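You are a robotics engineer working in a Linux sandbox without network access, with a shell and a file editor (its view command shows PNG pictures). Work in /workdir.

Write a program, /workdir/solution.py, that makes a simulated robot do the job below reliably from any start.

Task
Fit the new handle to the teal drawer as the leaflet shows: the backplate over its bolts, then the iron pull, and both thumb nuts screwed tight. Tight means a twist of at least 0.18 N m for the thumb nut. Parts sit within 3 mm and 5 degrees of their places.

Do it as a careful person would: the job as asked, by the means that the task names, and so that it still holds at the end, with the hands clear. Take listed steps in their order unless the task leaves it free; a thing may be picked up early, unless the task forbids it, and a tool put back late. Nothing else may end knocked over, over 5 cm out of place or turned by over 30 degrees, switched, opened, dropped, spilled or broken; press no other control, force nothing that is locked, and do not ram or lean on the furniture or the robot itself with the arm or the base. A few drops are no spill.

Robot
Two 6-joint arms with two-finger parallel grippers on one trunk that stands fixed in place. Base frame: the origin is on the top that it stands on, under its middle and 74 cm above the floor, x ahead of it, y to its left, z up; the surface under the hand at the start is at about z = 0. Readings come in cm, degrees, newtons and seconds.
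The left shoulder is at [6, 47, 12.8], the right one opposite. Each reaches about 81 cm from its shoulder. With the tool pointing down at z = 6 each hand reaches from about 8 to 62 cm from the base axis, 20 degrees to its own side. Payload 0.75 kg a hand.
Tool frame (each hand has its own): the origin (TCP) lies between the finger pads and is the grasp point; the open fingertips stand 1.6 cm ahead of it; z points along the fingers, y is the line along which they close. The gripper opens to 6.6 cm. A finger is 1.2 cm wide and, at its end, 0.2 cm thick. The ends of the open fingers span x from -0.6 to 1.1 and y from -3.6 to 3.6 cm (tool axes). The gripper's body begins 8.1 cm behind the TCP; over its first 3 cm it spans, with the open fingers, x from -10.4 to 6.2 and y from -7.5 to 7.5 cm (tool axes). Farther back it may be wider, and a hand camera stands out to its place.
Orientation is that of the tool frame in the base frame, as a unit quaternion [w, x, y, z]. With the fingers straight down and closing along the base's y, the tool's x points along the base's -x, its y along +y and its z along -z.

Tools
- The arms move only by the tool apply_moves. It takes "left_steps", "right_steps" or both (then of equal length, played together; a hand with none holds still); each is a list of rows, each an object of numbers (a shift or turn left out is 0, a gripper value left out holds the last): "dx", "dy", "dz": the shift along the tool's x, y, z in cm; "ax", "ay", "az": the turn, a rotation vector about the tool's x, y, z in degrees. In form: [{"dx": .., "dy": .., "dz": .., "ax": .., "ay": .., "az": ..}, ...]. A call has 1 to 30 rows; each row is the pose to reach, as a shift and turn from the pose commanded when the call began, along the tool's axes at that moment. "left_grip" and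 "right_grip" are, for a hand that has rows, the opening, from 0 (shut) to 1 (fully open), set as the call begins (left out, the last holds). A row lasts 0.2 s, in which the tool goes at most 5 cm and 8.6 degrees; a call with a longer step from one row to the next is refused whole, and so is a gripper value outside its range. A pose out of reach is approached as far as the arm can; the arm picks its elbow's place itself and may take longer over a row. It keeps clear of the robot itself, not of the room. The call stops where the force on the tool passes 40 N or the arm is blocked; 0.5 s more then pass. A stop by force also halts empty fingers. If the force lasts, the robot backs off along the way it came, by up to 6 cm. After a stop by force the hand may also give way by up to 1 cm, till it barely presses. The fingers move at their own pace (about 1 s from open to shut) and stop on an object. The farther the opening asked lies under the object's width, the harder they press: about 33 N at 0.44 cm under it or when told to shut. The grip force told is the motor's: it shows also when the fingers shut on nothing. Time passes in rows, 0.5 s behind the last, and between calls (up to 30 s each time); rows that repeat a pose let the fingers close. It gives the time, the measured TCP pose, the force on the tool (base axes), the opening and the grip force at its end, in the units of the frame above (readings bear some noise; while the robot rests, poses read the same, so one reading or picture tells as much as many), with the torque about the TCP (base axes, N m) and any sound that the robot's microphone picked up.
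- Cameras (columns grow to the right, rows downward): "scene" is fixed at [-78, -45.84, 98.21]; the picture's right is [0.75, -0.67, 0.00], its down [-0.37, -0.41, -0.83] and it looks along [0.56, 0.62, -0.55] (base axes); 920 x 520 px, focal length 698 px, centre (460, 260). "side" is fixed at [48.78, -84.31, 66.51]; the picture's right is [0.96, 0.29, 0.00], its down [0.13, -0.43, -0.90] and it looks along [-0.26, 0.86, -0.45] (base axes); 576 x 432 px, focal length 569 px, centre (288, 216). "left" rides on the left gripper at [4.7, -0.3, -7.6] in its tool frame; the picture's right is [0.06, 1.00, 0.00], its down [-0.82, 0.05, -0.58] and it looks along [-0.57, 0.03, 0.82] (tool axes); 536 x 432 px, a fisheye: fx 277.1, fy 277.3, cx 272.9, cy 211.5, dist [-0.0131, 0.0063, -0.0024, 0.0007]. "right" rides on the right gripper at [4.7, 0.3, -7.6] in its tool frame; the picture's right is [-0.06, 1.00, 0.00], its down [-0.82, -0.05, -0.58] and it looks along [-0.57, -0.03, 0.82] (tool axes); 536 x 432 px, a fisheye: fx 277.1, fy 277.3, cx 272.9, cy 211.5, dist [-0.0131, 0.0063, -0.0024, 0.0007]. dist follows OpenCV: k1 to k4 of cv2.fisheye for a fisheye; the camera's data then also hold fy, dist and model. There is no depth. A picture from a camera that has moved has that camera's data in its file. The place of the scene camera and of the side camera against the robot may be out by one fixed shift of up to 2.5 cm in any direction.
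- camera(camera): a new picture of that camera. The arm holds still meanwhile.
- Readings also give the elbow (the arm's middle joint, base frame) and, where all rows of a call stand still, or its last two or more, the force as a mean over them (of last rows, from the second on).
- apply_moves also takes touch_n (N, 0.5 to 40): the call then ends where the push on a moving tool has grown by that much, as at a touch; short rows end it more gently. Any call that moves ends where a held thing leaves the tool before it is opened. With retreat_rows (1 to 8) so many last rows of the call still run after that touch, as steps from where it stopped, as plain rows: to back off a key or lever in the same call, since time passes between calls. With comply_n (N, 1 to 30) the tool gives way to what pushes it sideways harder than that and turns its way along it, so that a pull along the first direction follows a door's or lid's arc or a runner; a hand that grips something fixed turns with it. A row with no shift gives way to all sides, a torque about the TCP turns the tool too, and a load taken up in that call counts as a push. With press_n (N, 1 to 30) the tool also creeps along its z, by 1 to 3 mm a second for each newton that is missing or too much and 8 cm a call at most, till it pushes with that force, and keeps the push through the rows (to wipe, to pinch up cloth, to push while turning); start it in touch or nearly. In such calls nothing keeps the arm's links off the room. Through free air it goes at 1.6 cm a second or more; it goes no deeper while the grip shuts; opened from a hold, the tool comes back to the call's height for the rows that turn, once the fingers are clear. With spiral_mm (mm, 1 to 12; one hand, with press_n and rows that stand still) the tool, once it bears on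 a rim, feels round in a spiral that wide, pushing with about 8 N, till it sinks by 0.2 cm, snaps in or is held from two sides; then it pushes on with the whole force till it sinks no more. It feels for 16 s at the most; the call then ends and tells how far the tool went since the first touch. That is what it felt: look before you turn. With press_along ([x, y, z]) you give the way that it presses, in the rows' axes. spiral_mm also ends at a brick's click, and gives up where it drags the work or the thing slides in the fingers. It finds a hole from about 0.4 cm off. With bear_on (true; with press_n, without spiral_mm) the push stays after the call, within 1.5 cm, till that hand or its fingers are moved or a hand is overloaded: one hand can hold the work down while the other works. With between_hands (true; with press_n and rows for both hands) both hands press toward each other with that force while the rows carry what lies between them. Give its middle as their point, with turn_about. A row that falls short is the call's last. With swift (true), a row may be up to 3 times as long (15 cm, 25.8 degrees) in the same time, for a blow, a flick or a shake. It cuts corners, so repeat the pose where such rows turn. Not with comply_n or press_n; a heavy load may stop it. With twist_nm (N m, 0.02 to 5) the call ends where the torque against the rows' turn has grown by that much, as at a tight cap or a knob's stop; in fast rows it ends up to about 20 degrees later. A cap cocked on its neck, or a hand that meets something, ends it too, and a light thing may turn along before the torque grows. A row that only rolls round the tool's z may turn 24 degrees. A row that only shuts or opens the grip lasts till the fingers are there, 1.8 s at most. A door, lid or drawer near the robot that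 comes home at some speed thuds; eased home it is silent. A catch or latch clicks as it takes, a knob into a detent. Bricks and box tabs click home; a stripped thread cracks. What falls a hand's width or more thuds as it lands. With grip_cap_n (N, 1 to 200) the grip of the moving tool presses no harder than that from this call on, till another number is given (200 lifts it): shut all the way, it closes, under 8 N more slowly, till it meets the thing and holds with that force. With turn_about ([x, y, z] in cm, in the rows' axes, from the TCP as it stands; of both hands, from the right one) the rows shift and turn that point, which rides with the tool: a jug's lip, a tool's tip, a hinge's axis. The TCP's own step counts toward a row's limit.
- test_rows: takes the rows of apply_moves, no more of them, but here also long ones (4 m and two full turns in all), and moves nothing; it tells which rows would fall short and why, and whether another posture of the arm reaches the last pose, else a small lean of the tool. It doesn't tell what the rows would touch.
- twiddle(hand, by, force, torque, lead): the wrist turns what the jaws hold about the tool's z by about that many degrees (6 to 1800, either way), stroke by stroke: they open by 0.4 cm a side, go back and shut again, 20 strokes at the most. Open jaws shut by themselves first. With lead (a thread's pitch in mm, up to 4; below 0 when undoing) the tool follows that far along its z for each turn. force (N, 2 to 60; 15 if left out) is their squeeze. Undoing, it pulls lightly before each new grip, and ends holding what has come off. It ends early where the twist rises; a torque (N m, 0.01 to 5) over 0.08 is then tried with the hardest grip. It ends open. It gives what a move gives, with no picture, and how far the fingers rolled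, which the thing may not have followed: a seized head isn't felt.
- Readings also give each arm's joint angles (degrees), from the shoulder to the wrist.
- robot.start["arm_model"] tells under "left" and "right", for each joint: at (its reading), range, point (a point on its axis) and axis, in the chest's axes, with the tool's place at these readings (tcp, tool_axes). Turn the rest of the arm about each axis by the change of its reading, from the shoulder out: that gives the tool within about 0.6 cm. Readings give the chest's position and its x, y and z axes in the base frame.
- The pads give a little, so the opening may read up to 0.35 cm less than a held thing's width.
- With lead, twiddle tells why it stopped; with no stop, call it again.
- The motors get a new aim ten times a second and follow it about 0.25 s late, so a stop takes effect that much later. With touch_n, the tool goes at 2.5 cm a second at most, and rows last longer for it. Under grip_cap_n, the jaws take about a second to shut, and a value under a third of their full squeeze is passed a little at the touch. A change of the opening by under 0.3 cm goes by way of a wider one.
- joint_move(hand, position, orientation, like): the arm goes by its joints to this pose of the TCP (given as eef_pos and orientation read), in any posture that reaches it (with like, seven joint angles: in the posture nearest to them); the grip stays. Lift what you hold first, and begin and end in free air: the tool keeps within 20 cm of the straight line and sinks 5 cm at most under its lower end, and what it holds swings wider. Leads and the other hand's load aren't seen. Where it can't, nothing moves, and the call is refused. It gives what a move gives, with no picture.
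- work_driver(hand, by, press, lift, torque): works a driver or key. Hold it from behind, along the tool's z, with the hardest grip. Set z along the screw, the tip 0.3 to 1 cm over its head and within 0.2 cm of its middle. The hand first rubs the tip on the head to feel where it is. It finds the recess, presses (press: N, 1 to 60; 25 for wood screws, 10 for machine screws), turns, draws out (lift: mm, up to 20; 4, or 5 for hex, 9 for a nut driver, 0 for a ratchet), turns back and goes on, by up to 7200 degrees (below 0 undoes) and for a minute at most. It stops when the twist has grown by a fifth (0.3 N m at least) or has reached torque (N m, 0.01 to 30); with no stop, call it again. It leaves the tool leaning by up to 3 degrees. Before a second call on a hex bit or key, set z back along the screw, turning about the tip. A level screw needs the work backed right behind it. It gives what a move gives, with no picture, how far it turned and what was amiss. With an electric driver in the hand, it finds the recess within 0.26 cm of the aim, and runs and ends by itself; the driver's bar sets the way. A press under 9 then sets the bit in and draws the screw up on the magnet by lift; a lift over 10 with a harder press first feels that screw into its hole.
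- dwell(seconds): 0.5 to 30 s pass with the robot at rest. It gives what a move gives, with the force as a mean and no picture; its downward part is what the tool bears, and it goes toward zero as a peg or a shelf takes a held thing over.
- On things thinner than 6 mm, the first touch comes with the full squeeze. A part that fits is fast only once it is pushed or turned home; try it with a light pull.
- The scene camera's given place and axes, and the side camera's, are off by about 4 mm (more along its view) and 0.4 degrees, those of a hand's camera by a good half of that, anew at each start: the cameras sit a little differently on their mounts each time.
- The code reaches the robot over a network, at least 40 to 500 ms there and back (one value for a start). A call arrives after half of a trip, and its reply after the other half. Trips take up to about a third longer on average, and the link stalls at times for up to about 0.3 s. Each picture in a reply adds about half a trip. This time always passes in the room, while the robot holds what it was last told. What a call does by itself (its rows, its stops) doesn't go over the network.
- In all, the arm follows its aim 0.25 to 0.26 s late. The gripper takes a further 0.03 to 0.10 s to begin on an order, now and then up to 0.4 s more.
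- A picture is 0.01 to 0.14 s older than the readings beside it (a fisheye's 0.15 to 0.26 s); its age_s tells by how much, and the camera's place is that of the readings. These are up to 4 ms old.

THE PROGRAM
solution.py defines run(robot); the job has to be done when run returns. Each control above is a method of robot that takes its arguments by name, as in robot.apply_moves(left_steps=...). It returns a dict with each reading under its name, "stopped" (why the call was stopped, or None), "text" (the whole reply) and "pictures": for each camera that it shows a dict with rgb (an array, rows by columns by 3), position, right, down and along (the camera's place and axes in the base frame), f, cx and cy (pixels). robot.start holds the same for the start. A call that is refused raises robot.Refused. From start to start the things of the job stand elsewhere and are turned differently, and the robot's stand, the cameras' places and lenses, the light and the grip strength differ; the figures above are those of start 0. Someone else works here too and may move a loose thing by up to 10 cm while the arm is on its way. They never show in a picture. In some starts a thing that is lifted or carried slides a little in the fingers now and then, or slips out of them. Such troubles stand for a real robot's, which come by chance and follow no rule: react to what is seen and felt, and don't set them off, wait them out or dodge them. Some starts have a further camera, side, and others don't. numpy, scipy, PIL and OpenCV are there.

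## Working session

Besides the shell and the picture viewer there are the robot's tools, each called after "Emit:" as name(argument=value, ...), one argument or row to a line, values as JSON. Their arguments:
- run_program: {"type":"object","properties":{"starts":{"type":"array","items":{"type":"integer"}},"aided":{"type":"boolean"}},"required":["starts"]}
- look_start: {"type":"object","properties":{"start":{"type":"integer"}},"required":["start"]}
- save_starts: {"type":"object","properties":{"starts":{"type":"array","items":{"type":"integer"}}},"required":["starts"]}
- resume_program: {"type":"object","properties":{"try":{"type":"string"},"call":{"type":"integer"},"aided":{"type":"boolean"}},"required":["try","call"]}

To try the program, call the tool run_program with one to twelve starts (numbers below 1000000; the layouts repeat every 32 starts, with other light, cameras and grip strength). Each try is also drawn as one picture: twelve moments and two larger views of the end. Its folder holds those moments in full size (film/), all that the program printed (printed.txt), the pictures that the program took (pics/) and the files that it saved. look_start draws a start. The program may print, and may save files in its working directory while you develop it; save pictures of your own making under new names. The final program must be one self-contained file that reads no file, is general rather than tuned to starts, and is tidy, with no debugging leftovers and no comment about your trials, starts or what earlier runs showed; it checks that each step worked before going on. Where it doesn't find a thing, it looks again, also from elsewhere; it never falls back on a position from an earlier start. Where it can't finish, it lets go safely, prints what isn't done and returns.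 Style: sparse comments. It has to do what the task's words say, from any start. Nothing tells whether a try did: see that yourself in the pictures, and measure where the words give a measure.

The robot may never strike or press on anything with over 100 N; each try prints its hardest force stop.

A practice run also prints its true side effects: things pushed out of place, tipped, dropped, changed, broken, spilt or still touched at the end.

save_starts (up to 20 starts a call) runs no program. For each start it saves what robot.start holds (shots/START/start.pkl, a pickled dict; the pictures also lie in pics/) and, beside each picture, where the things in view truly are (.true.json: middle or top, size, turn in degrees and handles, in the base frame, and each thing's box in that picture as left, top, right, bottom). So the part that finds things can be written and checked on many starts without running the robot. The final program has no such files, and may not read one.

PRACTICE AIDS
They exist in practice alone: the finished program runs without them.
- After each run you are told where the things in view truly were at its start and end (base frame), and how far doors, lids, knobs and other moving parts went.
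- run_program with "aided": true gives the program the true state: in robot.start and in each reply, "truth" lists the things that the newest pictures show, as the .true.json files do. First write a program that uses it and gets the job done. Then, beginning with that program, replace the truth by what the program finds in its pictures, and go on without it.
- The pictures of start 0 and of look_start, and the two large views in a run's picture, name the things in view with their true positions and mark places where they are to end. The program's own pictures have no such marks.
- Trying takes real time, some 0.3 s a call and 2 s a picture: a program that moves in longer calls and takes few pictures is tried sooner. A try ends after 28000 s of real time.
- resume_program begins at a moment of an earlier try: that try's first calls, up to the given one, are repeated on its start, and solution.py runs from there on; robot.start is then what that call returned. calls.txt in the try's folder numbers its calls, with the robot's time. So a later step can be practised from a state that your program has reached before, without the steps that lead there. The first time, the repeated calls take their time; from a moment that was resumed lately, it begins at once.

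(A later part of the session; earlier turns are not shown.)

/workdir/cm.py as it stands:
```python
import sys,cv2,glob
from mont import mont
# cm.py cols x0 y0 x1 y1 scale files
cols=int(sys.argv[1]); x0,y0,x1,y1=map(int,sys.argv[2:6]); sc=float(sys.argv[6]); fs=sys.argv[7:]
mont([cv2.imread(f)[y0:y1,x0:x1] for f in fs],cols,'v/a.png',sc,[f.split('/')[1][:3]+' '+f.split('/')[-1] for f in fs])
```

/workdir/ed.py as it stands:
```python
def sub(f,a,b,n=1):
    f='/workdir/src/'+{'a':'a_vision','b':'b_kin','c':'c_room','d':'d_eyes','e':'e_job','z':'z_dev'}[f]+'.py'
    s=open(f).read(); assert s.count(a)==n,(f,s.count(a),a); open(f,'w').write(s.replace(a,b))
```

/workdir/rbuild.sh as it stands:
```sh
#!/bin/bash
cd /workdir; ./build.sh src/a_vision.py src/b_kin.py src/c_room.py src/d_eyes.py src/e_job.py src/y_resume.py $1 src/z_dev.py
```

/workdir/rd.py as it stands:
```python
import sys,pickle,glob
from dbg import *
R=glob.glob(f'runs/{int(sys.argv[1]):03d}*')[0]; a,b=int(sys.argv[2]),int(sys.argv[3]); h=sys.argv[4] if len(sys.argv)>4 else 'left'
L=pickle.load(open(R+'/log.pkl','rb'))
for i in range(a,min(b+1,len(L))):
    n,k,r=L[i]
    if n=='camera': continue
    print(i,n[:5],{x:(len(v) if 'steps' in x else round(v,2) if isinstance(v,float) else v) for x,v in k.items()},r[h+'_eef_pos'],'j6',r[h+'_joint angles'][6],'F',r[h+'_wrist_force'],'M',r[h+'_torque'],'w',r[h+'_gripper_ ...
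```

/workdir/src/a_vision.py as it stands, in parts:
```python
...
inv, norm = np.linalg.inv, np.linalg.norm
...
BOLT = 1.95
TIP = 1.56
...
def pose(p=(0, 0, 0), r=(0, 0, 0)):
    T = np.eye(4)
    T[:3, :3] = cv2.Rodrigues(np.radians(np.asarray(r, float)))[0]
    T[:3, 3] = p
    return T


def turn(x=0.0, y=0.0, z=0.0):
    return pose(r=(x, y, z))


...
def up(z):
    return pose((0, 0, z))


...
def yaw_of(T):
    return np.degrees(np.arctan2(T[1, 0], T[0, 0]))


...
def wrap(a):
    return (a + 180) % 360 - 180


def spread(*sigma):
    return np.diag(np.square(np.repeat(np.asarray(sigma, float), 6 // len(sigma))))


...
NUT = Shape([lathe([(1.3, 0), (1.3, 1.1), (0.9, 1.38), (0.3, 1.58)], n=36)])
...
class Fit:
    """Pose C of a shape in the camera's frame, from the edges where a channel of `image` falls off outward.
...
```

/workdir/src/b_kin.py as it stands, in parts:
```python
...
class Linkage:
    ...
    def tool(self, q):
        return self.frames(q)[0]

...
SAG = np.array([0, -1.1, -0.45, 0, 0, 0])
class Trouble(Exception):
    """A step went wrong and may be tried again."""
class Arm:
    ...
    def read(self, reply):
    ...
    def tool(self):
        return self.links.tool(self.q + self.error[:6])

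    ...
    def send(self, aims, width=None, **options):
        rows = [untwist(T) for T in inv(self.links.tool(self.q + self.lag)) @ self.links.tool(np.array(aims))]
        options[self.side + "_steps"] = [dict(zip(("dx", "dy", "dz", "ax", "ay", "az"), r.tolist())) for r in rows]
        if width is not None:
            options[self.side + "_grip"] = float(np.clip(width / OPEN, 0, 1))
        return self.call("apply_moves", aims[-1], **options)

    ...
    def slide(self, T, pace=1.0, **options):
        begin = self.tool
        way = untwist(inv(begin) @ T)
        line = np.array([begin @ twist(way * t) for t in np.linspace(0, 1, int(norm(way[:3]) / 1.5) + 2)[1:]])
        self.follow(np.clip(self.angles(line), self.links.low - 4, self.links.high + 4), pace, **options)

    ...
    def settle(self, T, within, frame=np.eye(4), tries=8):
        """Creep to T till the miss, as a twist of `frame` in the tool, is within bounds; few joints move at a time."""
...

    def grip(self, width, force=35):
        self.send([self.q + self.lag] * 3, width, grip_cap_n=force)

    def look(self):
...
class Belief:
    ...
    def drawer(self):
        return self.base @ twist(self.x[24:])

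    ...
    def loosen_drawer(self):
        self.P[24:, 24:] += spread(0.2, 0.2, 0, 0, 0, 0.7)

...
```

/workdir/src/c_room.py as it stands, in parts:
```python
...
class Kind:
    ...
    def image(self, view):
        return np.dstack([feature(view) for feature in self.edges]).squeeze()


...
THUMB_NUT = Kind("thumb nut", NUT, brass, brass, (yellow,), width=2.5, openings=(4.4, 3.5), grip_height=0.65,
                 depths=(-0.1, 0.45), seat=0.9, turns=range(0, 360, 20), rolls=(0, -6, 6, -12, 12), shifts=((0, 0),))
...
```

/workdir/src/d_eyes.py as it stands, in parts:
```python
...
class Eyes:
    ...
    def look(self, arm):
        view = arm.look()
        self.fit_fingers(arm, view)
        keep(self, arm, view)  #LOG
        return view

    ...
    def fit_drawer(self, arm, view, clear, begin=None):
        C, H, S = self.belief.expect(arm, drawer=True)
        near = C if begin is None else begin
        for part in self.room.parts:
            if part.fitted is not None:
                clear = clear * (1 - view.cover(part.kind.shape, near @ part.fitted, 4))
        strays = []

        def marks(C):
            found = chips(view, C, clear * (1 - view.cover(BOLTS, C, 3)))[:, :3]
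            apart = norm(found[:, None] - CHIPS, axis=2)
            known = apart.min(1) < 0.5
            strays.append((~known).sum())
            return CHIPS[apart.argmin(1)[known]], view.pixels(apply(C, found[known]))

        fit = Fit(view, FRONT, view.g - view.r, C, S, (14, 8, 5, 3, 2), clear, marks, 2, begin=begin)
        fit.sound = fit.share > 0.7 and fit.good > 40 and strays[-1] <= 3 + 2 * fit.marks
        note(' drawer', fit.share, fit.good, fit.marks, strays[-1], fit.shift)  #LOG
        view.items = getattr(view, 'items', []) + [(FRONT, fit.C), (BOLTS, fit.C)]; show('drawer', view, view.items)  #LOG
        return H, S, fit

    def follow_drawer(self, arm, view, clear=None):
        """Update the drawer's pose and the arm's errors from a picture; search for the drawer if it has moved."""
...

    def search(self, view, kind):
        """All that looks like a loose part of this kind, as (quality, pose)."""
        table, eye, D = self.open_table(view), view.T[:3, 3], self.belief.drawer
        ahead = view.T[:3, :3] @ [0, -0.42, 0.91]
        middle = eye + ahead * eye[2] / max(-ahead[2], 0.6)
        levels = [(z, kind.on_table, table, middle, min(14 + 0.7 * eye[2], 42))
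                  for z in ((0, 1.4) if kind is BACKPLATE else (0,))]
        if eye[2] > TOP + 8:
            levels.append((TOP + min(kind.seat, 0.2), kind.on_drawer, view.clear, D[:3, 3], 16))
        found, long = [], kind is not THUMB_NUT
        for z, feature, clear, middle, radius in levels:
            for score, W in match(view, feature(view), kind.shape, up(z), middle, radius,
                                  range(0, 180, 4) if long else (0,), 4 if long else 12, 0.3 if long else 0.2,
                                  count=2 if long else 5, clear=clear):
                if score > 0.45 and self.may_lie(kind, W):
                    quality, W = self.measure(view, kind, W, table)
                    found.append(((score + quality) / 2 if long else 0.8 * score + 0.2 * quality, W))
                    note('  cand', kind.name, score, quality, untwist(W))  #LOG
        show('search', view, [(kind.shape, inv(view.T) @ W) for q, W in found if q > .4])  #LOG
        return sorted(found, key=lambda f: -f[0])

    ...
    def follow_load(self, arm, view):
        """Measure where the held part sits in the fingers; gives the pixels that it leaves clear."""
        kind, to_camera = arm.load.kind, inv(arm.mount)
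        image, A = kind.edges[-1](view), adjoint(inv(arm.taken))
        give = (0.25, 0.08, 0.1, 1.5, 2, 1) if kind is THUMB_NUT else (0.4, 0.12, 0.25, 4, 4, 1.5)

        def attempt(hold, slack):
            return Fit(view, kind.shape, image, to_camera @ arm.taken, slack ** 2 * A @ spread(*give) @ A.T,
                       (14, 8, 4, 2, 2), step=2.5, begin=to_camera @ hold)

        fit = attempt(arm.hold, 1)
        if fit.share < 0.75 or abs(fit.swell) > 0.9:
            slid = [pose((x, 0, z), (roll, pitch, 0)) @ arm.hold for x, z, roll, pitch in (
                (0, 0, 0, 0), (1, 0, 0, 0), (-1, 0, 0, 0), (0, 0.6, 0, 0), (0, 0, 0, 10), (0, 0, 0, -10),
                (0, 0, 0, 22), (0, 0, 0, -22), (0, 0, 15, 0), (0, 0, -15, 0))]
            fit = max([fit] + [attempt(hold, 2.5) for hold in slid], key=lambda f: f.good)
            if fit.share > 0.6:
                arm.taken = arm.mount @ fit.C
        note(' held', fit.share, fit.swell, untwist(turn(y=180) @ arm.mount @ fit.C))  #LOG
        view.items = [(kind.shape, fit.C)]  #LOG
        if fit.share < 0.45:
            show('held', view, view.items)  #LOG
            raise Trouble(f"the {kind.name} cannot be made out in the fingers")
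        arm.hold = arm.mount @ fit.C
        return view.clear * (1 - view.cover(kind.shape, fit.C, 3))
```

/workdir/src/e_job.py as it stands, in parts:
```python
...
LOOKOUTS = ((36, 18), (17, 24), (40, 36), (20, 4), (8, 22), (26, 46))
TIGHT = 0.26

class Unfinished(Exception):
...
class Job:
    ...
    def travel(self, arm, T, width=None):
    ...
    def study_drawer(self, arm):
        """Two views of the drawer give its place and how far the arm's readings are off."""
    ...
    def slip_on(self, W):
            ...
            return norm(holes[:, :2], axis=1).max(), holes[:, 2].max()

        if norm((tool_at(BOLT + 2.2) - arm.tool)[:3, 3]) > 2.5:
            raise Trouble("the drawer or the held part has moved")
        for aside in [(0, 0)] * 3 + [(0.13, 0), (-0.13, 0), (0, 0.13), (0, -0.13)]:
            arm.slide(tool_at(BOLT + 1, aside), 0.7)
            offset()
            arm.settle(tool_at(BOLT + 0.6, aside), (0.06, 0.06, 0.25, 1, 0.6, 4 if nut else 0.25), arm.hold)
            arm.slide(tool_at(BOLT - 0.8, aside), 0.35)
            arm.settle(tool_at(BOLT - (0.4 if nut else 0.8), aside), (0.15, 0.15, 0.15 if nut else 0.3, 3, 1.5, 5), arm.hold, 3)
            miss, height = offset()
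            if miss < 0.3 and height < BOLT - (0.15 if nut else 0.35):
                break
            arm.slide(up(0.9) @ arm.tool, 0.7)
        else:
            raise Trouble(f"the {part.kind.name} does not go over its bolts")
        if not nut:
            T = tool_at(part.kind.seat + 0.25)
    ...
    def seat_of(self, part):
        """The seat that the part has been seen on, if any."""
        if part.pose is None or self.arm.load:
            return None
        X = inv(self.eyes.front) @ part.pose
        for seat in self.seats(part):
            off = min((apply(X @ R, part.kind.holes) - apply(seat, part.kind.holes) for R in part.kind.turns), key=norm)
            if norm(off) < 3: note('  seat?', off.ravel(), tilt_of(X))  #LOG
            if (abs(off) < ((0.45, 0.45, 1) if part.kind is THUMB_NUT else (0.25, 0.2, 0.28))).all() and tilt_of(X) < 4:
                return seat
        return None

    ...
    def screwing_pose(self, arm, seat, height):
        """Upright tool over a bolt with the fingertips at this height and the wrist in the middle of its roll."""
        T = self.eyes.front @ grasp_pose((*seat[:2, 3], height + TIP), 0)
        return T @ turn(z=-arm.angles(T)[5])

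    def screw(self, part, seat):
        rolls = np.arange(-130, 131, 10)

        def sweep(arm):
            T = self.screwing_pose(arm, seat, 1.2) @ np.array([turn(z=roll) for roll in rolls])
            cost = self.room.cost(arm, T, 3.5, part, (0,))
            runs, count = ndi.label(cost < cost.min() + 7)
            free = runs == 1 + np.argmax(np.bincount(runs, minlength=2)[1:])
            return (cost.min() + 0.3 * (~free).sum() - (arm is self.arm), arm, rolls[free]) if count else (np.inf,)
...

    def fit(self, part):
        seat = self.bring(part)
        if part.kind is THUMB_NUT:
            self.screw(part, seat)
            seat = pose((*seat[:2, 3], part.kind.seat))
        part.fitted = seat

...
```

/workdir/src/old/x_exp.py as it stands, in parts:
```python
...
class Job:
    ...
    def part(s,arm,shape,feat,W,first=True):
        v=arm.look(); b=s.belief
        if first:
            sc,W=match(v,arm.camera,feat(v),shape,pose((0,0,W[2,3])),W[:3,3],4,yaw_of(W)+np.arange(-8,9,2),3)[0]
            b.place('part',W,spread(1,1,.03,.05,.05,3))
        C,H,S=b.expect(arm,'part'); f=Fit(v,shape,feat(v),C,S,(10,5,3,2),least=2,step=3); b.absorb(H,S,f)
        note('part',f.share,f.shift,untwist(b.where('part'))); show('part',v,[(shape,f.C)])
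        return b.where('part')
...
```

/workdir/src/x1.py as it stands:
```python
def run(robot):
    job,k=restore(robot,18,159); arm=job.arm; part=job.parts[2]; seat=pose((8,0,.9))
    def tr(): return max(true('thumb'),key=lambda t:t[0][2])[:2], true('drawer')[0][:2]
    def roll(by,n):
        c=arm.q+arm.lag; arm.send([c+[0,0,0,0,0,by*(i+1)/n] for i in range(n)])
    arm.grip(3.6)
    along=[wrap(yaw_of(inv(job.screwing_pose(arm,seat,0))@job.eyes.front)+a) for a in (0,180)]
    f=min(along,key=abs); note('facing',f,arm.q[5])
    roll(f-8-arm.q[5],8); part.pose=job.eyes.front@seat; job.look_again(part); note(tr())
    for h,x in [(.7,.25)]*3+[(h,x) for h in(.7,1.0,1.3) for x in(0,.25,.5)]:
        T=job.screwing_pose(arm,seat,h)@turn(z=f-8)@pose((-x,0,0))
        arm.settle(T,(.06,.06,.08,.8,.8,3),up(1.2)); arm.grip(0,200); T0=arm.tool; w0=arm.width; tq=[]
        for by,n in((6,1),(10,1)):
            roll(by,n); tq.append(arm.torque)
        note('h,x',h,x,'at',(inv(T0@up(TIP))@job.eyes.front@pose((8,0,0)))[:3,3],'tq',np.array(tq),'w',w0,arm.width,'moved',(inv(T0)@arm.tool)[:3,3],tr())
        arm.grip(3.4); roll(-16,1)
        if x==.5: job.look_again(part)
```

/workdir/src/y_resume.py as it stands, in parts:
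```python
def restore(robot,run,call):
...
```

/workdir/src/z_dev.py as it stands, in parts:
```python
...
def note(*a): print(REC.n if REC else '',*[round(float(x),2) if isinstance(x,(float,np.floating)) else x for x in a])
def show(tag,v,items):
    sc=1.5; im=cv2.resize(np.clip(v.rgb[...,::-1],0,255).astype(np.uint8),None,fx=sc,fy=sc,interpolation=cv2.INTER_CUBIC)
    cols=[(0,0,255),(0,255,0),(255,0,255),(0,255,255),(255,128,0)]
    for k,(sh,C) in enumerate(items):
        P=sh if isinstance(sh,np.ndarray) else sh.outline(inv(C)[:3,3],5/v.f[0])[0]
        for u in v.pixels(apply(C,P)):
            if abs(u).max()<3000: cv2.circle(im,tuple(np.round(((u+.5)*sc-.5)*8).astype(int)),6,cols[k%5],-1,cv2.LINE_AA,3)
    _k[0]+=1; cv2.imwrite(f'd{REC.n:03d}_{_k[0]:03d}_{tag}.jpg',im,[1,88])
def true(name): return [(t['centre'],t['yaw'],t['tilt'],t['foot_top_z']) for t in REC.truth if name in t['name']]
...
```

```bash
cd /workdir
python3 - <<'E'
from ed import sub
s=open('src/e_job.py').read()
a=s.index('    def screw(self, part, seat):'); b=s.index('    def fit(self, part):')
s=s[:a]+'''    def plan_screwing(self, part, seat):
        """The arm for a bolt, the range in which its wrist can roll there, and the roll for looking at it."""
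        rolls, plans = np.arange(-130, 131, 10), []
        for arm in self.arms:
            T = self.screwing_pose(arm, seat, 1.2) @ np.array([turn(z=roll) for roll in rolls])
            cost = self.room.cost(arm, T, 3.5, part, (0,))
            runs, _ = ndi.label(cost < cost.min() + 7)
            free = runs == 1 + np.argmax(np.bincount(runs, minlength=2)[1:])
            if free.sum() > 4:
                plans.append((cost.min() + 0.3 * (~free).sum() - (arm is self.arm), arm, rolls[free]))
        if not plans:
            raise Unfinished("no hand can stand upright over the bolt")
        _, arm, (low, *_, high) = min(plans, key=lambda plan: plan[0])
        along = yaw_of(inv(self.screwing_pose(arm, seat, 0)) @ self.eyes.front)
        return arm, low, high, np.clip(min(wrap(along + np.array([60, -60, 120, -120])), key=abs), low, high - 16)

    def nut_height(self, part, seat):
        view = self.eyes.look(self.arm)
        self.belief.loosen_drawer()
        self.eyes.follow_drawer(self.arm, view)
        height = self.eyes.height_on_bolt(view, seat)
        if height is None:
            part.pose, part.last = None, part.pose[:3, 3]
            raise Trouble("the thumb nut is not on its bolt")
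        part.pose = self.eyes.front @ pose((*seat[:2, 3], height))
        return height

    def run_along(self, T, begin, end, by):
        """Spin the nut with a light grip, in strokes from one roll of the wrist to another, till it resists."""
        arm = self.arm
        arm.settle(T, (0.07, 0.07, 0.12, 0.8, 0.8, 5), up(1.2))
        stance = arm.angles(T) + SAG
        for _ in range(int(np.ceil(by / abs(end - begin)))):
            arm.roll(stance, begin)
            arm.pinch(THUMB_NUT, 11)
            free = arm.roll(stance, end, twist_nm=0.085)
            note('  stroke', round(arm.q[5] - begin), free, arm.torque, arm.width, (inv(self.eyes.front) @ arm.tool @ up(TIP))[:3, 3], [t[:3] for t in true('thumb') if norm(t[0][:2] - arm.tool[:2, 3]) < 4])  #LOG
            arm.grip(3.6)
            if not free:
                break
        arm.roll(stance, stance[5])

    def wrench(self, T, way):
        """A short stroke with the hardest grip and the nut in the middle of the pads; gives the twist reached."""
        arm, twists = self.arm, []
        arm.settle(T @ pose((-0.22, 0, 0)), (0.08, 0.08, 0.1, 0.8, 0.8, 3), up(1.2))
        stance = arm.q + arm.lag
        arm.pinch(THUMB_NUT)
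        while len(twists) < 3 and max(twists, default=0) < 0.33:
            arm.roll(stance, stance[5] + way * (6 + 5 * len(twists)), rest=2)
            twists.append(way * arm.torque)
        note('  wrench', np.array(twists), arm.lag[5], arm.width, (inv(self.eyes.front) @ arm.tool @ up(TIP))[:3, 3], [t[:3] for t in true('thumb') if norm(t[0][:2] - arm.tool[:2, 3]) < 4])  #LOG
        arm.grip(3.6)
        arm.roll(stance, stance[5])
        return max(twists)

    def screw(self, part, seat):
        arm, low, high, facing = self.plan_screwing(part, seat)
        if not arm.calibrated:
            self.study_drawer(arm)

        def tool_at(height):
            return self.screwing_pose(arm, seat, height) @ turn(z=facing)

        note('screw', arm.side, low, high, facing)  #LOG
        self.travel(arm, tool_at(4.6), 3.7)
        self.nut_height(part, seat)
        arm.slide(tool_at(1.5), 0.6)
        try:
            height = self.nut_height(part, seat)
            for _ in range(5):
                self.run_along(tool_at(1.25), low, high, 2600)
                height = self.nut_height(part, seat)
                twists = []
                while len(twists) < 10 and min(twists[-2:], default=1) > 0.1:
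                    twists.append(self.wrench(tool_at(1.1), 1))
                    if sum(np.clip(np.array(twists) - TIGHT - FRICTION, 0, 0.09)) > 0.15:
                        break
                if sum(twist > TIGHT + FRICTION for twist in twists) > 1:
                    if self.nut_height(part, seat) < part.kind.seat + 0.3:
                        print(f"Twist on the thumb nut: {max(twists) - FRICTION:.2f} N m.")
                        return
                    for _ in range(4):
                        self.wrench(tool_at(1.1), -1)
                    self.run_along(tool_at(1.25), high, low, 720)
            raise Trouble("the thumb nut did not come tight")
        finally:
            arm.grip(3.7)
            arm.slide(arm.tool @ up(-3.5))

'''+s[b:]
s=s.replace("            height = self.nut_height(part, seat)\n","            self.nut_height(part, seat)\n")
open('src/e_job.py','w').write(s)
sub('e','TIGHT = 0.26','TIGHT = 0.18\nFRICTION = 0.03')
sub('b','''    def grip(self, width, force=35):
        self.send([self.q + self.lag] * 3, width, grip_cap_n=force)
''','''    def roll(self, stance, to, rest=0, **options):
        begin = self.q[5] + self.lag[5]
        angles = list(np.linspace(begin, to, int(abs(to - begin) / 22) + 2)[1:]) + [to] * rest
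        return self.send([np.r_[stance[:5], angle] for angle in [begin] + angles], **options)

    def grip(self, width, force=200):
        self.send([self.q + self.lag] * 3, width, grip_cap_n=force)

    def pinch(self, kind, force=200):
        self.grip(0, force)
        if abs(self.width - kind.width) > 0.4:
            raise Trouble(f"the fingers missed the {kind.name}")
''')
sub('d','''    def search(self, view, kind):''','''    def height_on_bolt(self, view, seat):
        C = inv(view.T) @ self.front @ pose((*seat[:2, 3], 1.2))
        fit = Fit(view, NUT, THUMB_NUT.image(view), C, spread(0.12, 0.12, 0.6, 1, 1, 0.01), (16, 8, 4, 2, 2), step=2)
        note(' on bolt', fit.share, fit.swell, fit.shift + [0, 0, 1.2, 0, 0, 0]); show('nut', view, [(NUT, fit.C)])  #LOG
        return 1.2 + fit.shift[2] if fit.share > 0.5 and norm(fit.shift[:2]) < 0.5 else None

    def search(self, view, kind):''')
sub('d','strays[-1] <= 3 + 2 * fit.marks','strays[-1] <= 1 + fit.marks')
sub('d','give = (0.25, 0.08, 0.1, 1.5, 2, 1)','give = (0.25, 0.08, 0.4, 3, 4, 1)')
sub('e','''            arm.slide(tool_at(BOLT - 0.8, aside), 0.35)
            arm.settle(tool_at(BOLT - (0.4 if nut else 0.8), aside), (0.15, 0.15, 0.15 if nut else 0.3, 3, 1.5, 5), arm.hold, 3)''','''            arm.slide(tool_at(BOLT - (0.5 if nut else 0.8), aside), 0.35)
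            arm.settle(tool_at(BOLT - 0.8, aside), (0.15, 0.15, 0.4 if nut else 0.3, 3, 1.5, 5), arm.hold, 3)''')
sub('e','''((0.45, 0.45, 1) if part.kind is THUMB_NUT''','''((1, 1, 2) if part.kind is THUMB_NUT''')
E
./dev.sh
cat > pr.sh <<'E'
#!/bin/bash
# pr.sh run : brief log
cat /workdir/runs/$(printf %03d $1)_*/printed.txt | grep -v '^ *$' | grep -Ev "${2:-drawer (0\.9|1\.0)|cand|seat\?|leaflet}" | tr -s ' ' | cut -c1-170
E
chmod +x pr.sh
```

```text
(no output)
```

Emit:
run_program(
  starts=[29,0],
  aided=true,
)

```text
start 29: the program ran to its end; ended at 610 s after 325 calls; force stops 0; side effects: none; picture: runs/021_start29/film.png
truly, at the start (base frame, cm): painted drawer middle [20.6, 15.4, 8.5], turned -2.0 degrees; enamel backplate middle [20.5, 31.5, 1.6], turned -16.0 degrees; iron pull middle [25.1, 47.4, 2.0], turned -46.0 degrees; thumb nut middle [18.4, -2.0, 0.8], turned 96.0 degrees; thumb nut middle [27.4, -3.5, 0.8], turned -174.0 degrees; covered button middle [32.3, -37.3, 2.1], turned 90.0 degrees; covered button middle [26.7, -37.3, 2.1], turned 90.0 degrees; covered button middle [21.1, -37.3, 2.1], turned 90.0 degrees; wooden rest middle [20.5, 31.5, 0.7], turned -106.0 degrees; covered button middle [32.3, -31.7, 2.1], turned 90.0 degrees; covered button middle [26.7, -31.7, 2.1], turned 90.0 degrees; button block middle [29.5, -34.5, 1.1], turned -90.0 degrees; covered button middle [37.9, -31.7, 2.1], turned 90.0 degrees; covered button middle [21.1, -31.7, 2.1], turned 90.0 degrees; padded ottoman lid middle [29.5, -65.0, 2.5], turned -90.0 degrees; leaflet middle [56.9, -65.0, 13.3], turned -90.0 degrees
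truly, at the end (base frame, cm): painted drawer middle [20.7, 15.4, 8.5], turned -2.0 degrees; enamel backplate middle [20.7, 15.4, 15.2], turned -2.0 degrees; iron pull middle [20.8, 15.5, 17.4], turned -2.0 degrees; thumb nut middle [28.7, 15.2, 16.7], turned 125.0 degrees; thumb nut middle [12.7, 15.7, 16.7], turned -162.0 degrees; covered button middle [32.3, -37.3, 2.1], turned 90.0 degrees; covered button middle [26.7, -37.3, 2.1], turned 90.0 degrees; covered button middle [21.1, -37.3, 2.1], turned 90.0 degrees; covered button middle [32.3, -31.7, 2.1], turned 90.0 degrees; covered button middle [26.7, -31.7, 2.1], turned 90.0 degrees; button block middle [29.5, -34.5, 1.1], turned -90.0 degrees; covered button middle [37.9, -31.7, 2.1], turned 90.0 degrees; covered button middle [21.1, -31.7, 2.1], turned 90.0 degrees; padded ottoman lid middle [29.5, -65.0, 2.5], turned -90.0 degrees; wooden rest middle [20.5, 31.5, 0.7], turned -106.0 degrees; leaflet middle [56.9, -65.0, 13.3], turned -90.0 degrees
, 16.7], -144.0, 0)]
280  drawer 0.99 108 6 0 [ 0.02 -0.07 -0.02  0.08  0.15  0.15]
280  on bolt 0.84 -0.2 [ 0.05 -0.08  1.    0.28  0.25 -0.  ]
287   wrench [0.15 0.19 0.23] 2.02 2.45 [-7.97 -0.17  1.08] [([12.7, 15.7, 16.7], -153.0, 0)]
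293   wrench [0.2  0.11 0.22] 2.12 2.45 [-7.97 -0.22  1.11] [([12.7, 15.7, 16.7], -154.0, 0)]
300   wrench [0.21 0.15 0.17] 1.58 2.47 [-7.96 -0.24  1.12] [([12.7, 15.7, 16.7], -155.0, 0)]
306   wrench [0.17 0.17 0.13] 1.66 2.47 [-7.97 -0.24  1.11] [([12.7, 15.7, 16.7], -157.0, 0)]
312   wrench [0.27 0.21 0.13] 1.37 2.49 [-7.97 -0.2   1.12] [([12.7, 15.7, 16.7], -160.0, 0)]
318   wrench [0.29 0.26 0.16] 1.58 2.49 [-7.97 -0.23  1.11] [([12.7, 15.7, 16.7], -162.0, 0)]
322  drawer 1.0 107 6 0 [-0.02  0.   -0.02  0.05  0.11 -0.04]
322  on bolt 0.86 -0.17 [ 0.05 -0.07  1.    0.21  0.23 -0.  ]
Twist on the thumb nut: 0.26 N m.
The thumb nut is fitted.
cpu 15

start 0: the program ran to its end; ended at 988 s after 553 calls; force stops 0; side effects: none; picture: runs/021_start0/film.png
truly, at the start (base frame, cm): painted drawer middle [19.6, 13.5, 8.5], turned 73.0 degrees; enamel backplate middle [24.9, 40.4, 1.6], turned 16.0 degrees; iron pull middle [37.6, 21.6, 2.0], turned 75.0 degrees; thumb nut middle [27.6, -17.7, 0.8], turned -36.0 degrees; thumb nut middle [41.9, -0.5, 0.8], turned 10.0 degrees; covered button middle [31.7, -32.3, 2.1], turned 90.0 degrees; covered button middle [26.1, -32.3, 2.1], turned 90.0 degrees; padded ottoman lid middle [34.5, -60.0, 2.5], turned -90.0 degrees; covered button middle [37.3, -32.3, 2.1], turned 90.0 degrees; wooden rest middle [24.9, 40.4, 0.7], turned -74.0 degrees; covered button middle [31.7, -26.7, 2.1], turned 90.0 degrees; button block middle [34.5, -29.5, 1.1], turned -90.0 degrees; covered button middle [26.1, -26.7, 2.1], turned 90.0 degrees; covered button middle [37.3, -26.7, 2.1], turned 90.0 degrees; covered button middle [42.9, -26.7, 2.1], turned 90.0 degrees; leaflet middle [61.9, -60.0, 13.3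], turned -90.0 degrees
truly, at the end (base frame, cm): painted drawer middle [19.2, 13.8, 8.5], turned 72.0 degrees; enamel backplate middle [19.2, 13.7, 15.2], turned -108.0 degrees; iron pull middle [19.1, 13.8, 17.4], turned 72.0 degrees; thumb nut middle [21.6, 21.4, 16.7], turned -130.0 degrees; thumb nut middle [16.7, 6.2, 16.7], turned -10.0 degrees; covered button middle [26.1, -32.3, 2.1], turned 90.0 degrees; wooden rest middle [24.9, 40.4, 0.7], turned -74.0 degrees; covered button middle [31.7, -32.3, 2.1], turned 90.0 degrees; covered button middle [37.3, -32.3, 2.1], turned 90.0 degrees; padded ottoman lid middle [34.5, -60.0, 2.5], turned -90.0 degrees; covered button middle [26.1, -26.7, 2.1], turned 90.0 degrees; covered button middle [31.7, -26.7, 2.1], turned 90.0 degrees; button block middle [34.5, -29.5, 1.1], turned -90.0 degrees; covered button middle [37.3, -26.7, 2.1], turned 90.0 degrees; covered button middle [42.9, -26.7, 2.1], turned 90.0 degrees
 [ 8.05 -0.1   1.  ] [([21.5, 21.5, 16.9], 154.0, 0)]
515   stroke 260 True 0.04 2.52 [ 8.07 -0.03  0.97] [([21.5, 21.5, 16.8], -106.0, 0)]
519   stroke 260 True 0.02 2.52 [ 8.08 -0.01  1.03] [([21.5, 21.6, 16.7], -1.0, 0)]
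523   stroke 137 False -0.06 2.52 [8.27 0.04 1.05] [([21.7, 21.4, 16.7], -118.0, 0)]
527  drawer 1.0 128 2 1 [-0.06 -0.17 -0.05  0.01 -0.1  -0.74]
527  on bolt 0.97 -0.28 [-0.03 -0.11  1.03  0.19 -0.85 -0.  ]
533   wrench [0.26 0.26 0.2 ] 1.83 2.44 [ 7.74 -0.31  1.02] [([21.7, 21.4, 16.7], -124.0, 0)]
540   wrench [0.31 0.34] 2.7 2.46 [ 7.91 -0.2   1.14] [([21.7, 21.4, 16.7], -129.0, 0)]
546   wrench [0.27 0.27 0.25] 1.98 2.46 [ 7.84 -0.15  1.18] [([21.6, 21.4, 16.7], -130.0, 0)]
550  drawer 1.0 127 3 0 [ 0.01  0.03 -0.    0.16 -0.03 -0.01]
550  on bolt 0.99 -0.19 [-0.02 -0.09  0.98  0.06 -0.74  0.  ]
Twist on the thumb nut: 0.31 N m.
The thumb nut is fitted.
cpu 25
```

```bash
cd /workdir && cat > pr.sh <<'E'
#!/bin/bash
# pr.sh start [exclude] : brief log of the newest run of that start
R=$(ls -d /workdir/runs/*_start$1 | tail -1); F=$R/notes.txt; [ -f $F ] || F=$R/printed.txt
grep -v '^ *$' $F | grep -Ev "${2:-drawer (0\.9|1\.0)|cand|seat\?|leaflet|stroke.*True}" | tr -s ' ' | cut -c1-150
E
./pr.sh 29 | sed -n '/pull is fitted/,$p' | head -60; ./pr.sh 0 | grep -Ev 'part (back|pull)' | head -120
```

```text
The pull is fitted.
68 plan thumb nut 0.0 left [ 0.04 -0.25 1.76 -0. -0. -80. ] 4.4
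72 part thumb nut 0.67 [ 0.21 0.28 -0.02 -0.02 -0.02 0. ]
75 part thumb nut 0.0 [ 0. -0. -0. 0. 0. -0.]
Trying again: the thumb nut is not where it was
75 ^^^ [([20.6, 15.4, 15.2], -2.0, 0), ([20.7, 15.4, 17.4], -2.0, 0), ([13.1, -5.4, 0.8], 95.0, 0), ([27.4, -3.5, 0.8], -174.0, 0)]
78 plan thumb nut 0.0 left [ -0.04 -0.25 1.76 -0. -0. -100. ] 4.4
81 part thumb nut 0.67 [ 0. 0.02 -0.02 -0.02 0.01 0. ]
84 part thumb nut 0.66 [ 0.02 -0.08 -0.04 -0.02 0. 0. ]
87 part thumb nut 0.88 [ 0.03 -0.03 -0.04 -0.02 -0.01 -0. ]
90 grasped 2.45 [ -0.36 0. -1.82 0.59 0.34 100.26]
91 site 0 [28.45 15.46 16.5 -0. 0. 59.01]
94 held 0.88 -0.01 [ -0.27 0.02 -1.76 0.23 -0.65 100.29]
97 held 0.95 0.01 [ -0.26 0. -1.75 -3.85 -0.32 100.24]
97 holes [-0.08 -0.06 3.01] -0.29 [([28.4, 15.2, 18.8], 151.0, 1)]
105 held 0.93 0.02 [ -0.24 0.02 -1.45 -3.68 -3.23 100.16]
105 holes [ 0.23 -0.06 1.53] 0.65 [([28.6, 15.2, 17.3], 152.0, 0)]
109 part thumb nut 0.63 [ 0.16 -0.07 -0.02 -0.01 -0.01 0. ]
109 screw left -130 130 5.8
112 on bolt 0.78 -0.33 [ 0.12 -0.09 1.54 -0.06 0.12 -0. ]
115 on bolt 0.87 -0.27 [ 0.14 -0.1 1.59 0.42 -0.04 -0. ]
154 stroke 121 False -0.13 2.53 [8.11 0.13 1.35] [([28.7, 15.3, 16.7], 145.0, 0)]
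158 on bolt 0.92 -0.36 [ 0.14 -0.08 1. 0.49 -0.36 -0. ]
163 wrench [0.16 0.17 0.19] 2.35 2.45 [ 8.14 -0.23 0.95] [([28.7, 15.3, 16.7], 135.0, 0)]
174 wrench [0.27 0.22 0.18] 2.5 2.43 [ 8.11 -0.14 1.03] [([28.7, 15.3, 16.7], 131.0, 0)]
185 wrench [0.22 0.24 0.19] 2.58 2.47 [ 8.1 -0.2 1.11] [([28.7, 15.3, 16.7], 127.0, 0)]
191 wrench [0.18 0.26 0.21] 2.67 2.49 [ 8.11 -0.09 1.15] [([28.7, 15.3, 16.7], 126.0, 0)]
197 wrench [0.16 0.3 0.24] 2.68 2.49 [ 8.12 -0.18 1.25] [([28.7, 15.3, 16.7], 125.0, 0)]
201 on bolt 0.91 -0.31 [ 0.12 -0.09 0.98 0.26 -0.06 -0. ]
Twist on the thumb nut: 0.27 N m.
The thumb nut is fitted.
203 plan thumb nut 0.03 left [ 0.12 -0.22 1.76 -0. -0. -60. ] 4.4
207 part thumb nut 0.68 [ 0.43 -0.07 -0.01 0. -0.02 -0. ]
210 part thumb nut 0.48 [-0.01 0.05 0.01 -0.02 -0.02 0. ]
213 part thumb nut 0.78 [ 0.03 -0. -0.03 0.01 0.03 0. ]
217 grasped 2.47 [-0.3 0. -1.74 -0.02 -0.58 60.02]
218 site 0 [12.48 15.78 16.5 -0. 0. 38.94]
221 held 0.92 0.02 [-0.33 0.02 -1.74 -0.37 -1.03 60.01]
224 held 0.88 0.02 [-0.32 0.03 -1.74 -0.4 -1.49 60. ]
224 holes [-0.06 -0.03 3.04] -0.42 [([28.7, 15.3, 16.7], 125.0, 0), ([12.5, 15.7, 18.8], -135.0, 0)]
230 held 0.85 0.1 [-0.36 0.02 -1.57 0.16 -1.48 60.02]
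230 holes [ 0.11 -0.03 1.58] 0.31 [([28.7, 15.3, 16.7], 125.0, 0), ([12.7, 15.7, 17.3], -135.0, 0)]
234 part thumb nut 0.68 [ 0.09 -0.04 -0.01 -0. 0.01 0. ]
234 screw left -130 130 -17.74
237 on bolt 0.85 -0.15 [ 0.05 -0.07 1.55 -0.1 0.19 -0. ]
240 on bolt 0.93 -0.15 [ 0.06 -0.08 1.61 0.26 0.4 0. ]
276 stroke 124 False -0.06 2.53 [-8.02 -0.05 1.12] [([12.7, 15.7, 16.7], -144.0, 0)]
280 on bolt 0.84 -0.2 [ 0.05 -0.08 1. 0.28 0.25 -0. ]
287 wrench [0.15 0.19 0.23] 2.02 2.45 [-7.97 -0.17 1.08] [([12.7, 15.7, 16.7], -153.0, 0)]
293 wrench [0.2 0.11 0.22] 2.12 2.45 [-7.97 -0.22 1.11] [([12.7, 15.7, 16.7], -154.0, 0)]
300 wrench [0.21 0.15 0.17] 1.58 2.47 [-7.96 -0.24 1.12] [([12.7, 15.7, 16.7], -155.0, 0)]
306 wrench [0.17 0.17 0.13] 1.66 2.47 [-7.97 -0.24 1.11] [([12.7, 15.7, 16.7], -157.0, 0)]
312 wrench [0.27 0.21 0.13] 1.37 2.49 [-7.97 -0.2 1.12] [([12.7, 15.7, 16.7], -160.0, 0)]
318 wrench [0.29 0.26 0.16] 1.58 2.49 [-7.97 -0.23 1.11] [([12.7, 15.7, 16.7], -162.0, 0)]
322 on bolt 0.86 -0.17 [ 0.05 -0.07 1. 0.21 0.23 -0. ]
Twist on the thumb nut: 0.26 N m.
The thumb nut is fitted.
cpu 15
0 drawer hint 0.81 [19.6 14. 14.95 0. 0. 72. ]
7 calibrated left [ 0.18 0.07 -0. -0.77 -1.88 0.99 0.04 -0.19 -0.02 -0.09 0.09 -0.05] [20.16 13.26 14.95 0. -0. 72.5 ]
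14 plan backplate 0.01 left [ 0.25 0. 1.6 0. -0. 0. ] 6.6
24 grasped 3.91 [-0.4 -0. -1.5 -0.2 -0.13 0.05]
25 site 0 [ 20.15 13.26 14.95 0. 0. -107.46]
29 held 0.98 0.1 [-0.65 0. -1.81 0.09 -0.92 -0.05]
32 held 0.98 0.11 [-0.64 0. -1.81 0. -0.9 -0.04]
32 holes [ 0.07 -0.08 3.14 0.07 -0.1 3.09] -0.28 [([19.6, 13.4, 18.2], -107.0, 0)]
37 held 0.97 -0.04 [-0.69 0. -1.79 0.02 -1.56 -0.07]
37 holes [ 0.07 0.02 1.28 0.07 -0.03 1.15] -0.46 [([19.5, 13.4, 16.3], -107.0, 0)]
The backplate is fitted.
42 plan pull 0.57 left [ -0.25 0. 3.63 0. -0. 180. ] 3.6
52 grasped 1.39 [ -0.36 -0.04 -3.68 0.01 1. 179.68]
53 site 0 [20.19 13.27 15.35 0. -0. 72.54]
56 held 0.92 0.94 [ -0.31 0. -3.64 0.54 0.01 179.82]
59 held 0.92 0.88 [ -0.31 0. -3.61 0.58 -0.01 179.84]
59 holes [0.03 0.02 2.85 0.03 0.01 2.89] -0.87 [([19.5, 13.4, 19.7], 73.0, 0)]
64 held 0.93 0.94 [ -0.32 0. -3.63 0.6 -0.06 179.83]
64 holes [ 0. -0.03 1.11 0. -0. 1.1 ] -0.56 [([19.6, 13.4, 17.9], 73.0, 0)]
The pull is fitted.
69 plan thumb nut 0.64 right [ 0.01 0.01 1.79 6.28 -10.88 59.77] 4.4
77 calibrated right [-0.95 -0.22 -0.45 1.28 0.73 -2.03 0.34 -0.01 -0.19 -0.35 0.01 0.13] [20.16 13.32 14.95 -0. 0. 72.32]
81 part thumb nut 0.86 [ 0.05 0.2 -0.01 0. -0. -0. ]
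84 part thumb nut 0.93 [ 0.04 0.1 0.02 -0.04 -0. 0. ]
87 part thumb nut 0.88 [-0.02 0.02 0.12 -0.05 0.03 0. ]
96 grasped 2.48 [ -0.44 0. -1.89 -6.67 11.59 -59.79]
97 site 1 [17.8 5.63 16.5 0. 0. 12.57]
100 held 0.98 0.05 [ -0.53 -0.03 -1.73 -8.43 13.57 -59.72]
103 held 1.0 0.05 [ -0.51 -0.03 -1.78 -7.61 12.26 -59.76]
103 holes [ 0.07 -0.04 2.86] -1.89 [([17.2, 5.5, 18.7], 18.0, 2)]
111 held 1.0 0.12 [ -0.52 -0.03 -1.72 -6.22 10.03 -59.86]
111 holes [0.01 0.02 1.87] 1.16 [([17.1, 5.5, 17.7], 19.0, 4)]
115 held 0.98 0.1 [ -0.51 -0.04 -1.73 -6.32 10.14 -59.89]
115 holes [-0.05 0.01 3.17] 0.11 [([17.1, 5.5, 19.0], 18.0, 2)]
124 held 0.93 0.29 [ -0.58 -0.02 -1.44 -4.83 7.5 -59.95]
124 holes [-0.01 -0. 1.73] 1.1 [([17.1, 5.6, 17.4], 17.0, 13)]
128 part thumb nut 0.93 [ 0.25 0.01 -0.04 0.01 -0.01 -0. ]
128 screw left -130 130 -27.49
134 on bolt 0.94 -0.23 [-0.07 -0.1 1.56 -0.03 -0. -0. ]
137 on bolt 0.95 -0.22 [-0.08 -0.11 1.61 0.41 -0.1 0. ]
175 stroke 134 False -0.03 2.54 [-8.04 0.25 1.31] [([17.0, 5.8, 16.7], 1.0, 0)]
179 on bolt 0.91 -0.31 [-0.07 -0.11 0.99 0.23 0.03 -0. ]
184 wrench [0.15 0.24 0.24] 2.0 2.46 [-8.25 -0.18 1.03] [([17.0, 5.9, 16.7], -3.0, 0)]
191 wrench [0.21 0.1 0.19] 1.86 2.46 [-8.1 -0.09 1.05] [([17.0, 5.9, 16.7], -5.0, 0)]
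197 wrench [0.26 0.15 0.14] 1.37 2.46 [-8.09 -0.04 1.08] [([17.0, 5.9, 16.7], -6.0, 0)]
205 wrench [0.24 0.16 0.15] 1.38 2.46 [-8.15 -0.1 1.13] [([17.0, 5.9, 16.7], -7.0, 0)]
211 wrench [0.32 0.25 0.12] 1.4 2.48 [-8.18 0.06 1.13] [([16.7, 6.0, 16.7], -10.0, 0)]
215 on bolt 0.89 -0.24 [-0.07 -0.1 1.01 0.23 0.15 0. ]
Twist on the thumb nut: 0.29 N m.
The thumb nut is fitted.
217 plan thumb nut 6.3 left [ -0.09 0.52 1.84 -24.38 -29.06 -77.33] 4.4
221 part thumb nut 0.94 [ 0.46 -0.24 -0.05 0.09 0.02 -0. ]
224 part thumb nut 0.8 [ 0.02 -0.11 -0.04 0.12 0.01 0. ]
227 part thumb nut 0.74 [-0.02 -0.11 0.03 0.09 -0.02 -0. ]
236 grasped 2.48 [-0.66 -0. -1.84 24.49 29.52 76.67]
237 site 0 [22.82 21.04 16.5 -0.01 0. 30.83]
241 held 0.59 -0.13 [-0.16 0.04 -3.07 22.72 26.18 77.28]
244 held 0.63 -0.04 [-0.38 0.11 -2.32 26.16 21.88 78.52]
244 holes [0.44 0.58 3.42] -0.63 [([20.6, 22.5, 19.6], -7.0, 3), ([16.7, 6.0, 16.7], -10.0, 0)]
255 held 0.62 0.03 [-0.41 0.02 -2.15 20.33 19.35 78.95]
255 holes [-0.07 0.16 1.6 ] -0.45 [([21.1, 21.9, 17.7], -10.0, 6), ([16.7, 6.0, 16.7], -10.0, 0)]
259 part thumb nut 0.2 [ 0.42 1.58 0.03 -0.04 0.01 0. ]
259 plan thumb nut 0.0 left [ 0.12 -0.22 1.76 -0. -0. -60. ] 4.4
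262 part thumb nut 0.92 [ 0.09 -0.19 -0.03 -0.05 0.03 -0. ]
265 part thumb nut 0.66 [-0.01 0.01 -0.05 0.02 -0.03 -0. ]
268 part thumb nut 0.66 [-0. -0.02 -0.13 0.03 -0.02 -0. ]
270 grasped 2.5 [-0.21 0. -1.73 0.02 -0.26 59.97]
271 site 0 [ 22.38 21.13 16.51 -0.01 0. -28.82]
274 held 0.91 -0.23 [-0.04 0.02 -2.04 0.58 -0.02 59.97]
274 drawer 0.87 112 2 2 [-0.03 0.02 0.02 -0.03 0.09 -0.05]
277 held 0.97 -0.21 [-0.04 0. -2.01 -0.18 -0.45 59.97]
277 drawer 0.84 109 3 3 [-0.01 0.01 0. -0.05 0.08 -0.01]
277 holes [0.06 0.08 3.19] -1.28 [([21.8, 21.4, 19.2], 129.0, 179), ([16.7, 6.0, 16.7], -10.0, 0)]
286 held 0.95 -0.13 [-0.08 0. -1.83 0.55 0.85 59.94]
286 drawer 0.84 108 1 2 [ 0.01 0.02 -0. -0.01 0.07 -0.06]
286 holes [-0.09 -0.07 1.65] 0.71 [([21.8, 21.2, 17.7], 126.0, 179), ([16.7, 6.0, 16.7], -10.0, 0)]
290 drawer 0.88 123 3 3 [-0.02 -0.03 0. -0.06 0.09 0.06]
290 part thumb nut 0.8 [-0.08 -0.1 0.02 -0.02 -0. 0. ]
290 screw left -130 130 -9.46
293 on bolt 0.79 -0.11 [ 0.01 -0.1 1.7 -0.1 -0.14 -0. ]
296 on bolt 0.92 -0.17 [ 0.01 -0.12 1.79 0.05 -0.03 -0. ]
Trying again: the fingers missed the thumb nut
314 ^^^ [([19.1, 13.8, 15.2], -107.0, 0), ([19.0, 13.9, 17.4], 73.0, 0), ([23.0, 22.6, 16.5], -84.0, 159), ([16.7, 6.3, 16.7], -9.0, 0)]
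314 screw left -130 130 -9.4
318 on bolt 0.13 0.01 [ 0. 0.02 1.07 -0.01 0.03 0. ]
Trying again: the thumb nut is not on its bolt
318 ^^^ [([19.1, 13.8, 15.2], -107.0, 0), ([19.0, 13.9, 17.4], 73.0, 0), ([23.0, 22.6, 16.5], -84.0, 159), ([16.7, 6.3, 16.7], -9.0, 0)]
322 plan thumb nut 0.69 left [ 0.45 0.16 1.68 -2.09 11.88 19.93] 4.4
325 part thumb nut 0.9 [-0.12 0.25 -0.02 -0.01 0.01 -0. ]
328 part thumb nut 0.92 [-0.07 -0.02 0.04 -0. 0.04 0. ]
331 part thumb nut 0.67 [-0. 0.05 0.01 0.03 -0.01 0. ]
332 grasped 2.5 [ -0.16 -0. -1.81 2.11 -11.97 -19.96]
333 site 0 [ 22.06 21.45 16.5 -0.01 -0.01 -107.7 ]
334 ! apply_moves stopped in row 9 (left hand): the held thing left the tool; the commanded pose is now the measured one
Trying again: the thumb nut is not in the fingers
334 ^^^ [([19.1, 13.8, 15.2], -107.0, 0), ([19.0, 13.9, 17.4], 73.0, 0), ([23.1, 24.7, 16.0], -76.0, 165), ([16.7, 6.2, 16.7], -9.0, 0)]
337 plan thumb nut 0.05 left [ -0.13 -0.22 1.76 -0. -0. -120. ] 4.4
340 part thumb nut 0.92 [ 0.02 -0.02 -0.01 -0.03 -0. -0. ]
343 part thumb nut 0.79 [-0.04 -0.03 -0.05 -0.01 0.04 0. ]
346 part thumb nut 0.71 [-0.05 -0.13 -0.09 0.01 0.02 0. ]
347 grasped 2.52 [ -0.23 0. -1.86 0.1 -0.01 120.03]
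348 site 0 [22. 21.5 16.5 -0.01 0.01 32.3 ]
351 held 0.9 -0.11 [ -0.13 0.01 -2.04 0.05 -0.32 120.06]
351 drawer 0.85 112 4 3 [-0.09 -0.05 0.03 -0.1 0.11 0.01]
354 held 0.98 -0.09 [ -0.15 -0.01 -1.99 0.94 0.72 120.02]
354 drawer 0.85 111 2 2 [-0.02 0. 0.01 -0.02 0.09 -0.04]
354 holes [-0.03 0.16 3.01] -0.75 [([21.3, 21.8, 19.2], -43.0, 165), ([16.7, 6.2, 16.7], -9.0, 0)]
362 held 0.79 -0.12 [ -0.07 0.02 -1.97 0.59 -0. 120.01]
362 drawer 0.85 109 2 2 [ 0. 0.04 0.04 -0.02 0.1 0.09]
362 holes [-0.16 -0.07 1.45] 0.41 [([21.4, 21.7, 17.7], -45.0, 168), ([16.7, 6.2, 16.7], -9.0, 0)]
366 drawer 0.86 120 3 3 [ 0. -0.05 -0. -0.02 0.06 0.16]
366 part thumb nut 0.14 [-0.71 -0.15 0. 0. 0. -0. ]
366 plan thumb nut 0.0 left [ 0.04 -0.25 1.76 -0. -0. -80. ] 4.4
370 part thumb nut 0.83 [ 0.02 -0.1 -0.02 -0.03 0.02 0. ]
373 part thumb nut 0.74 [-0.04 -0.05 -0.03 -0.01 0.04 0. ]
376 part thumb nut 0.54 [ 0.08 -0.08 0. 0.02 0.05 0. ]
379 grasped 2.48 [-0.2 -0. -1.83 -0.26 0.33 79.99]
380 site 0 [22.05 21.46 16.5 -0. -0. -7.77]
383 held 0.8 -0.23 [-0.2 0.02 -2.35 1.2 1.49 79.97]
383 drawer 0.85 110 4 3 [-0.05 -0.01 0.02 -0.07 0.07 -0. ]
```

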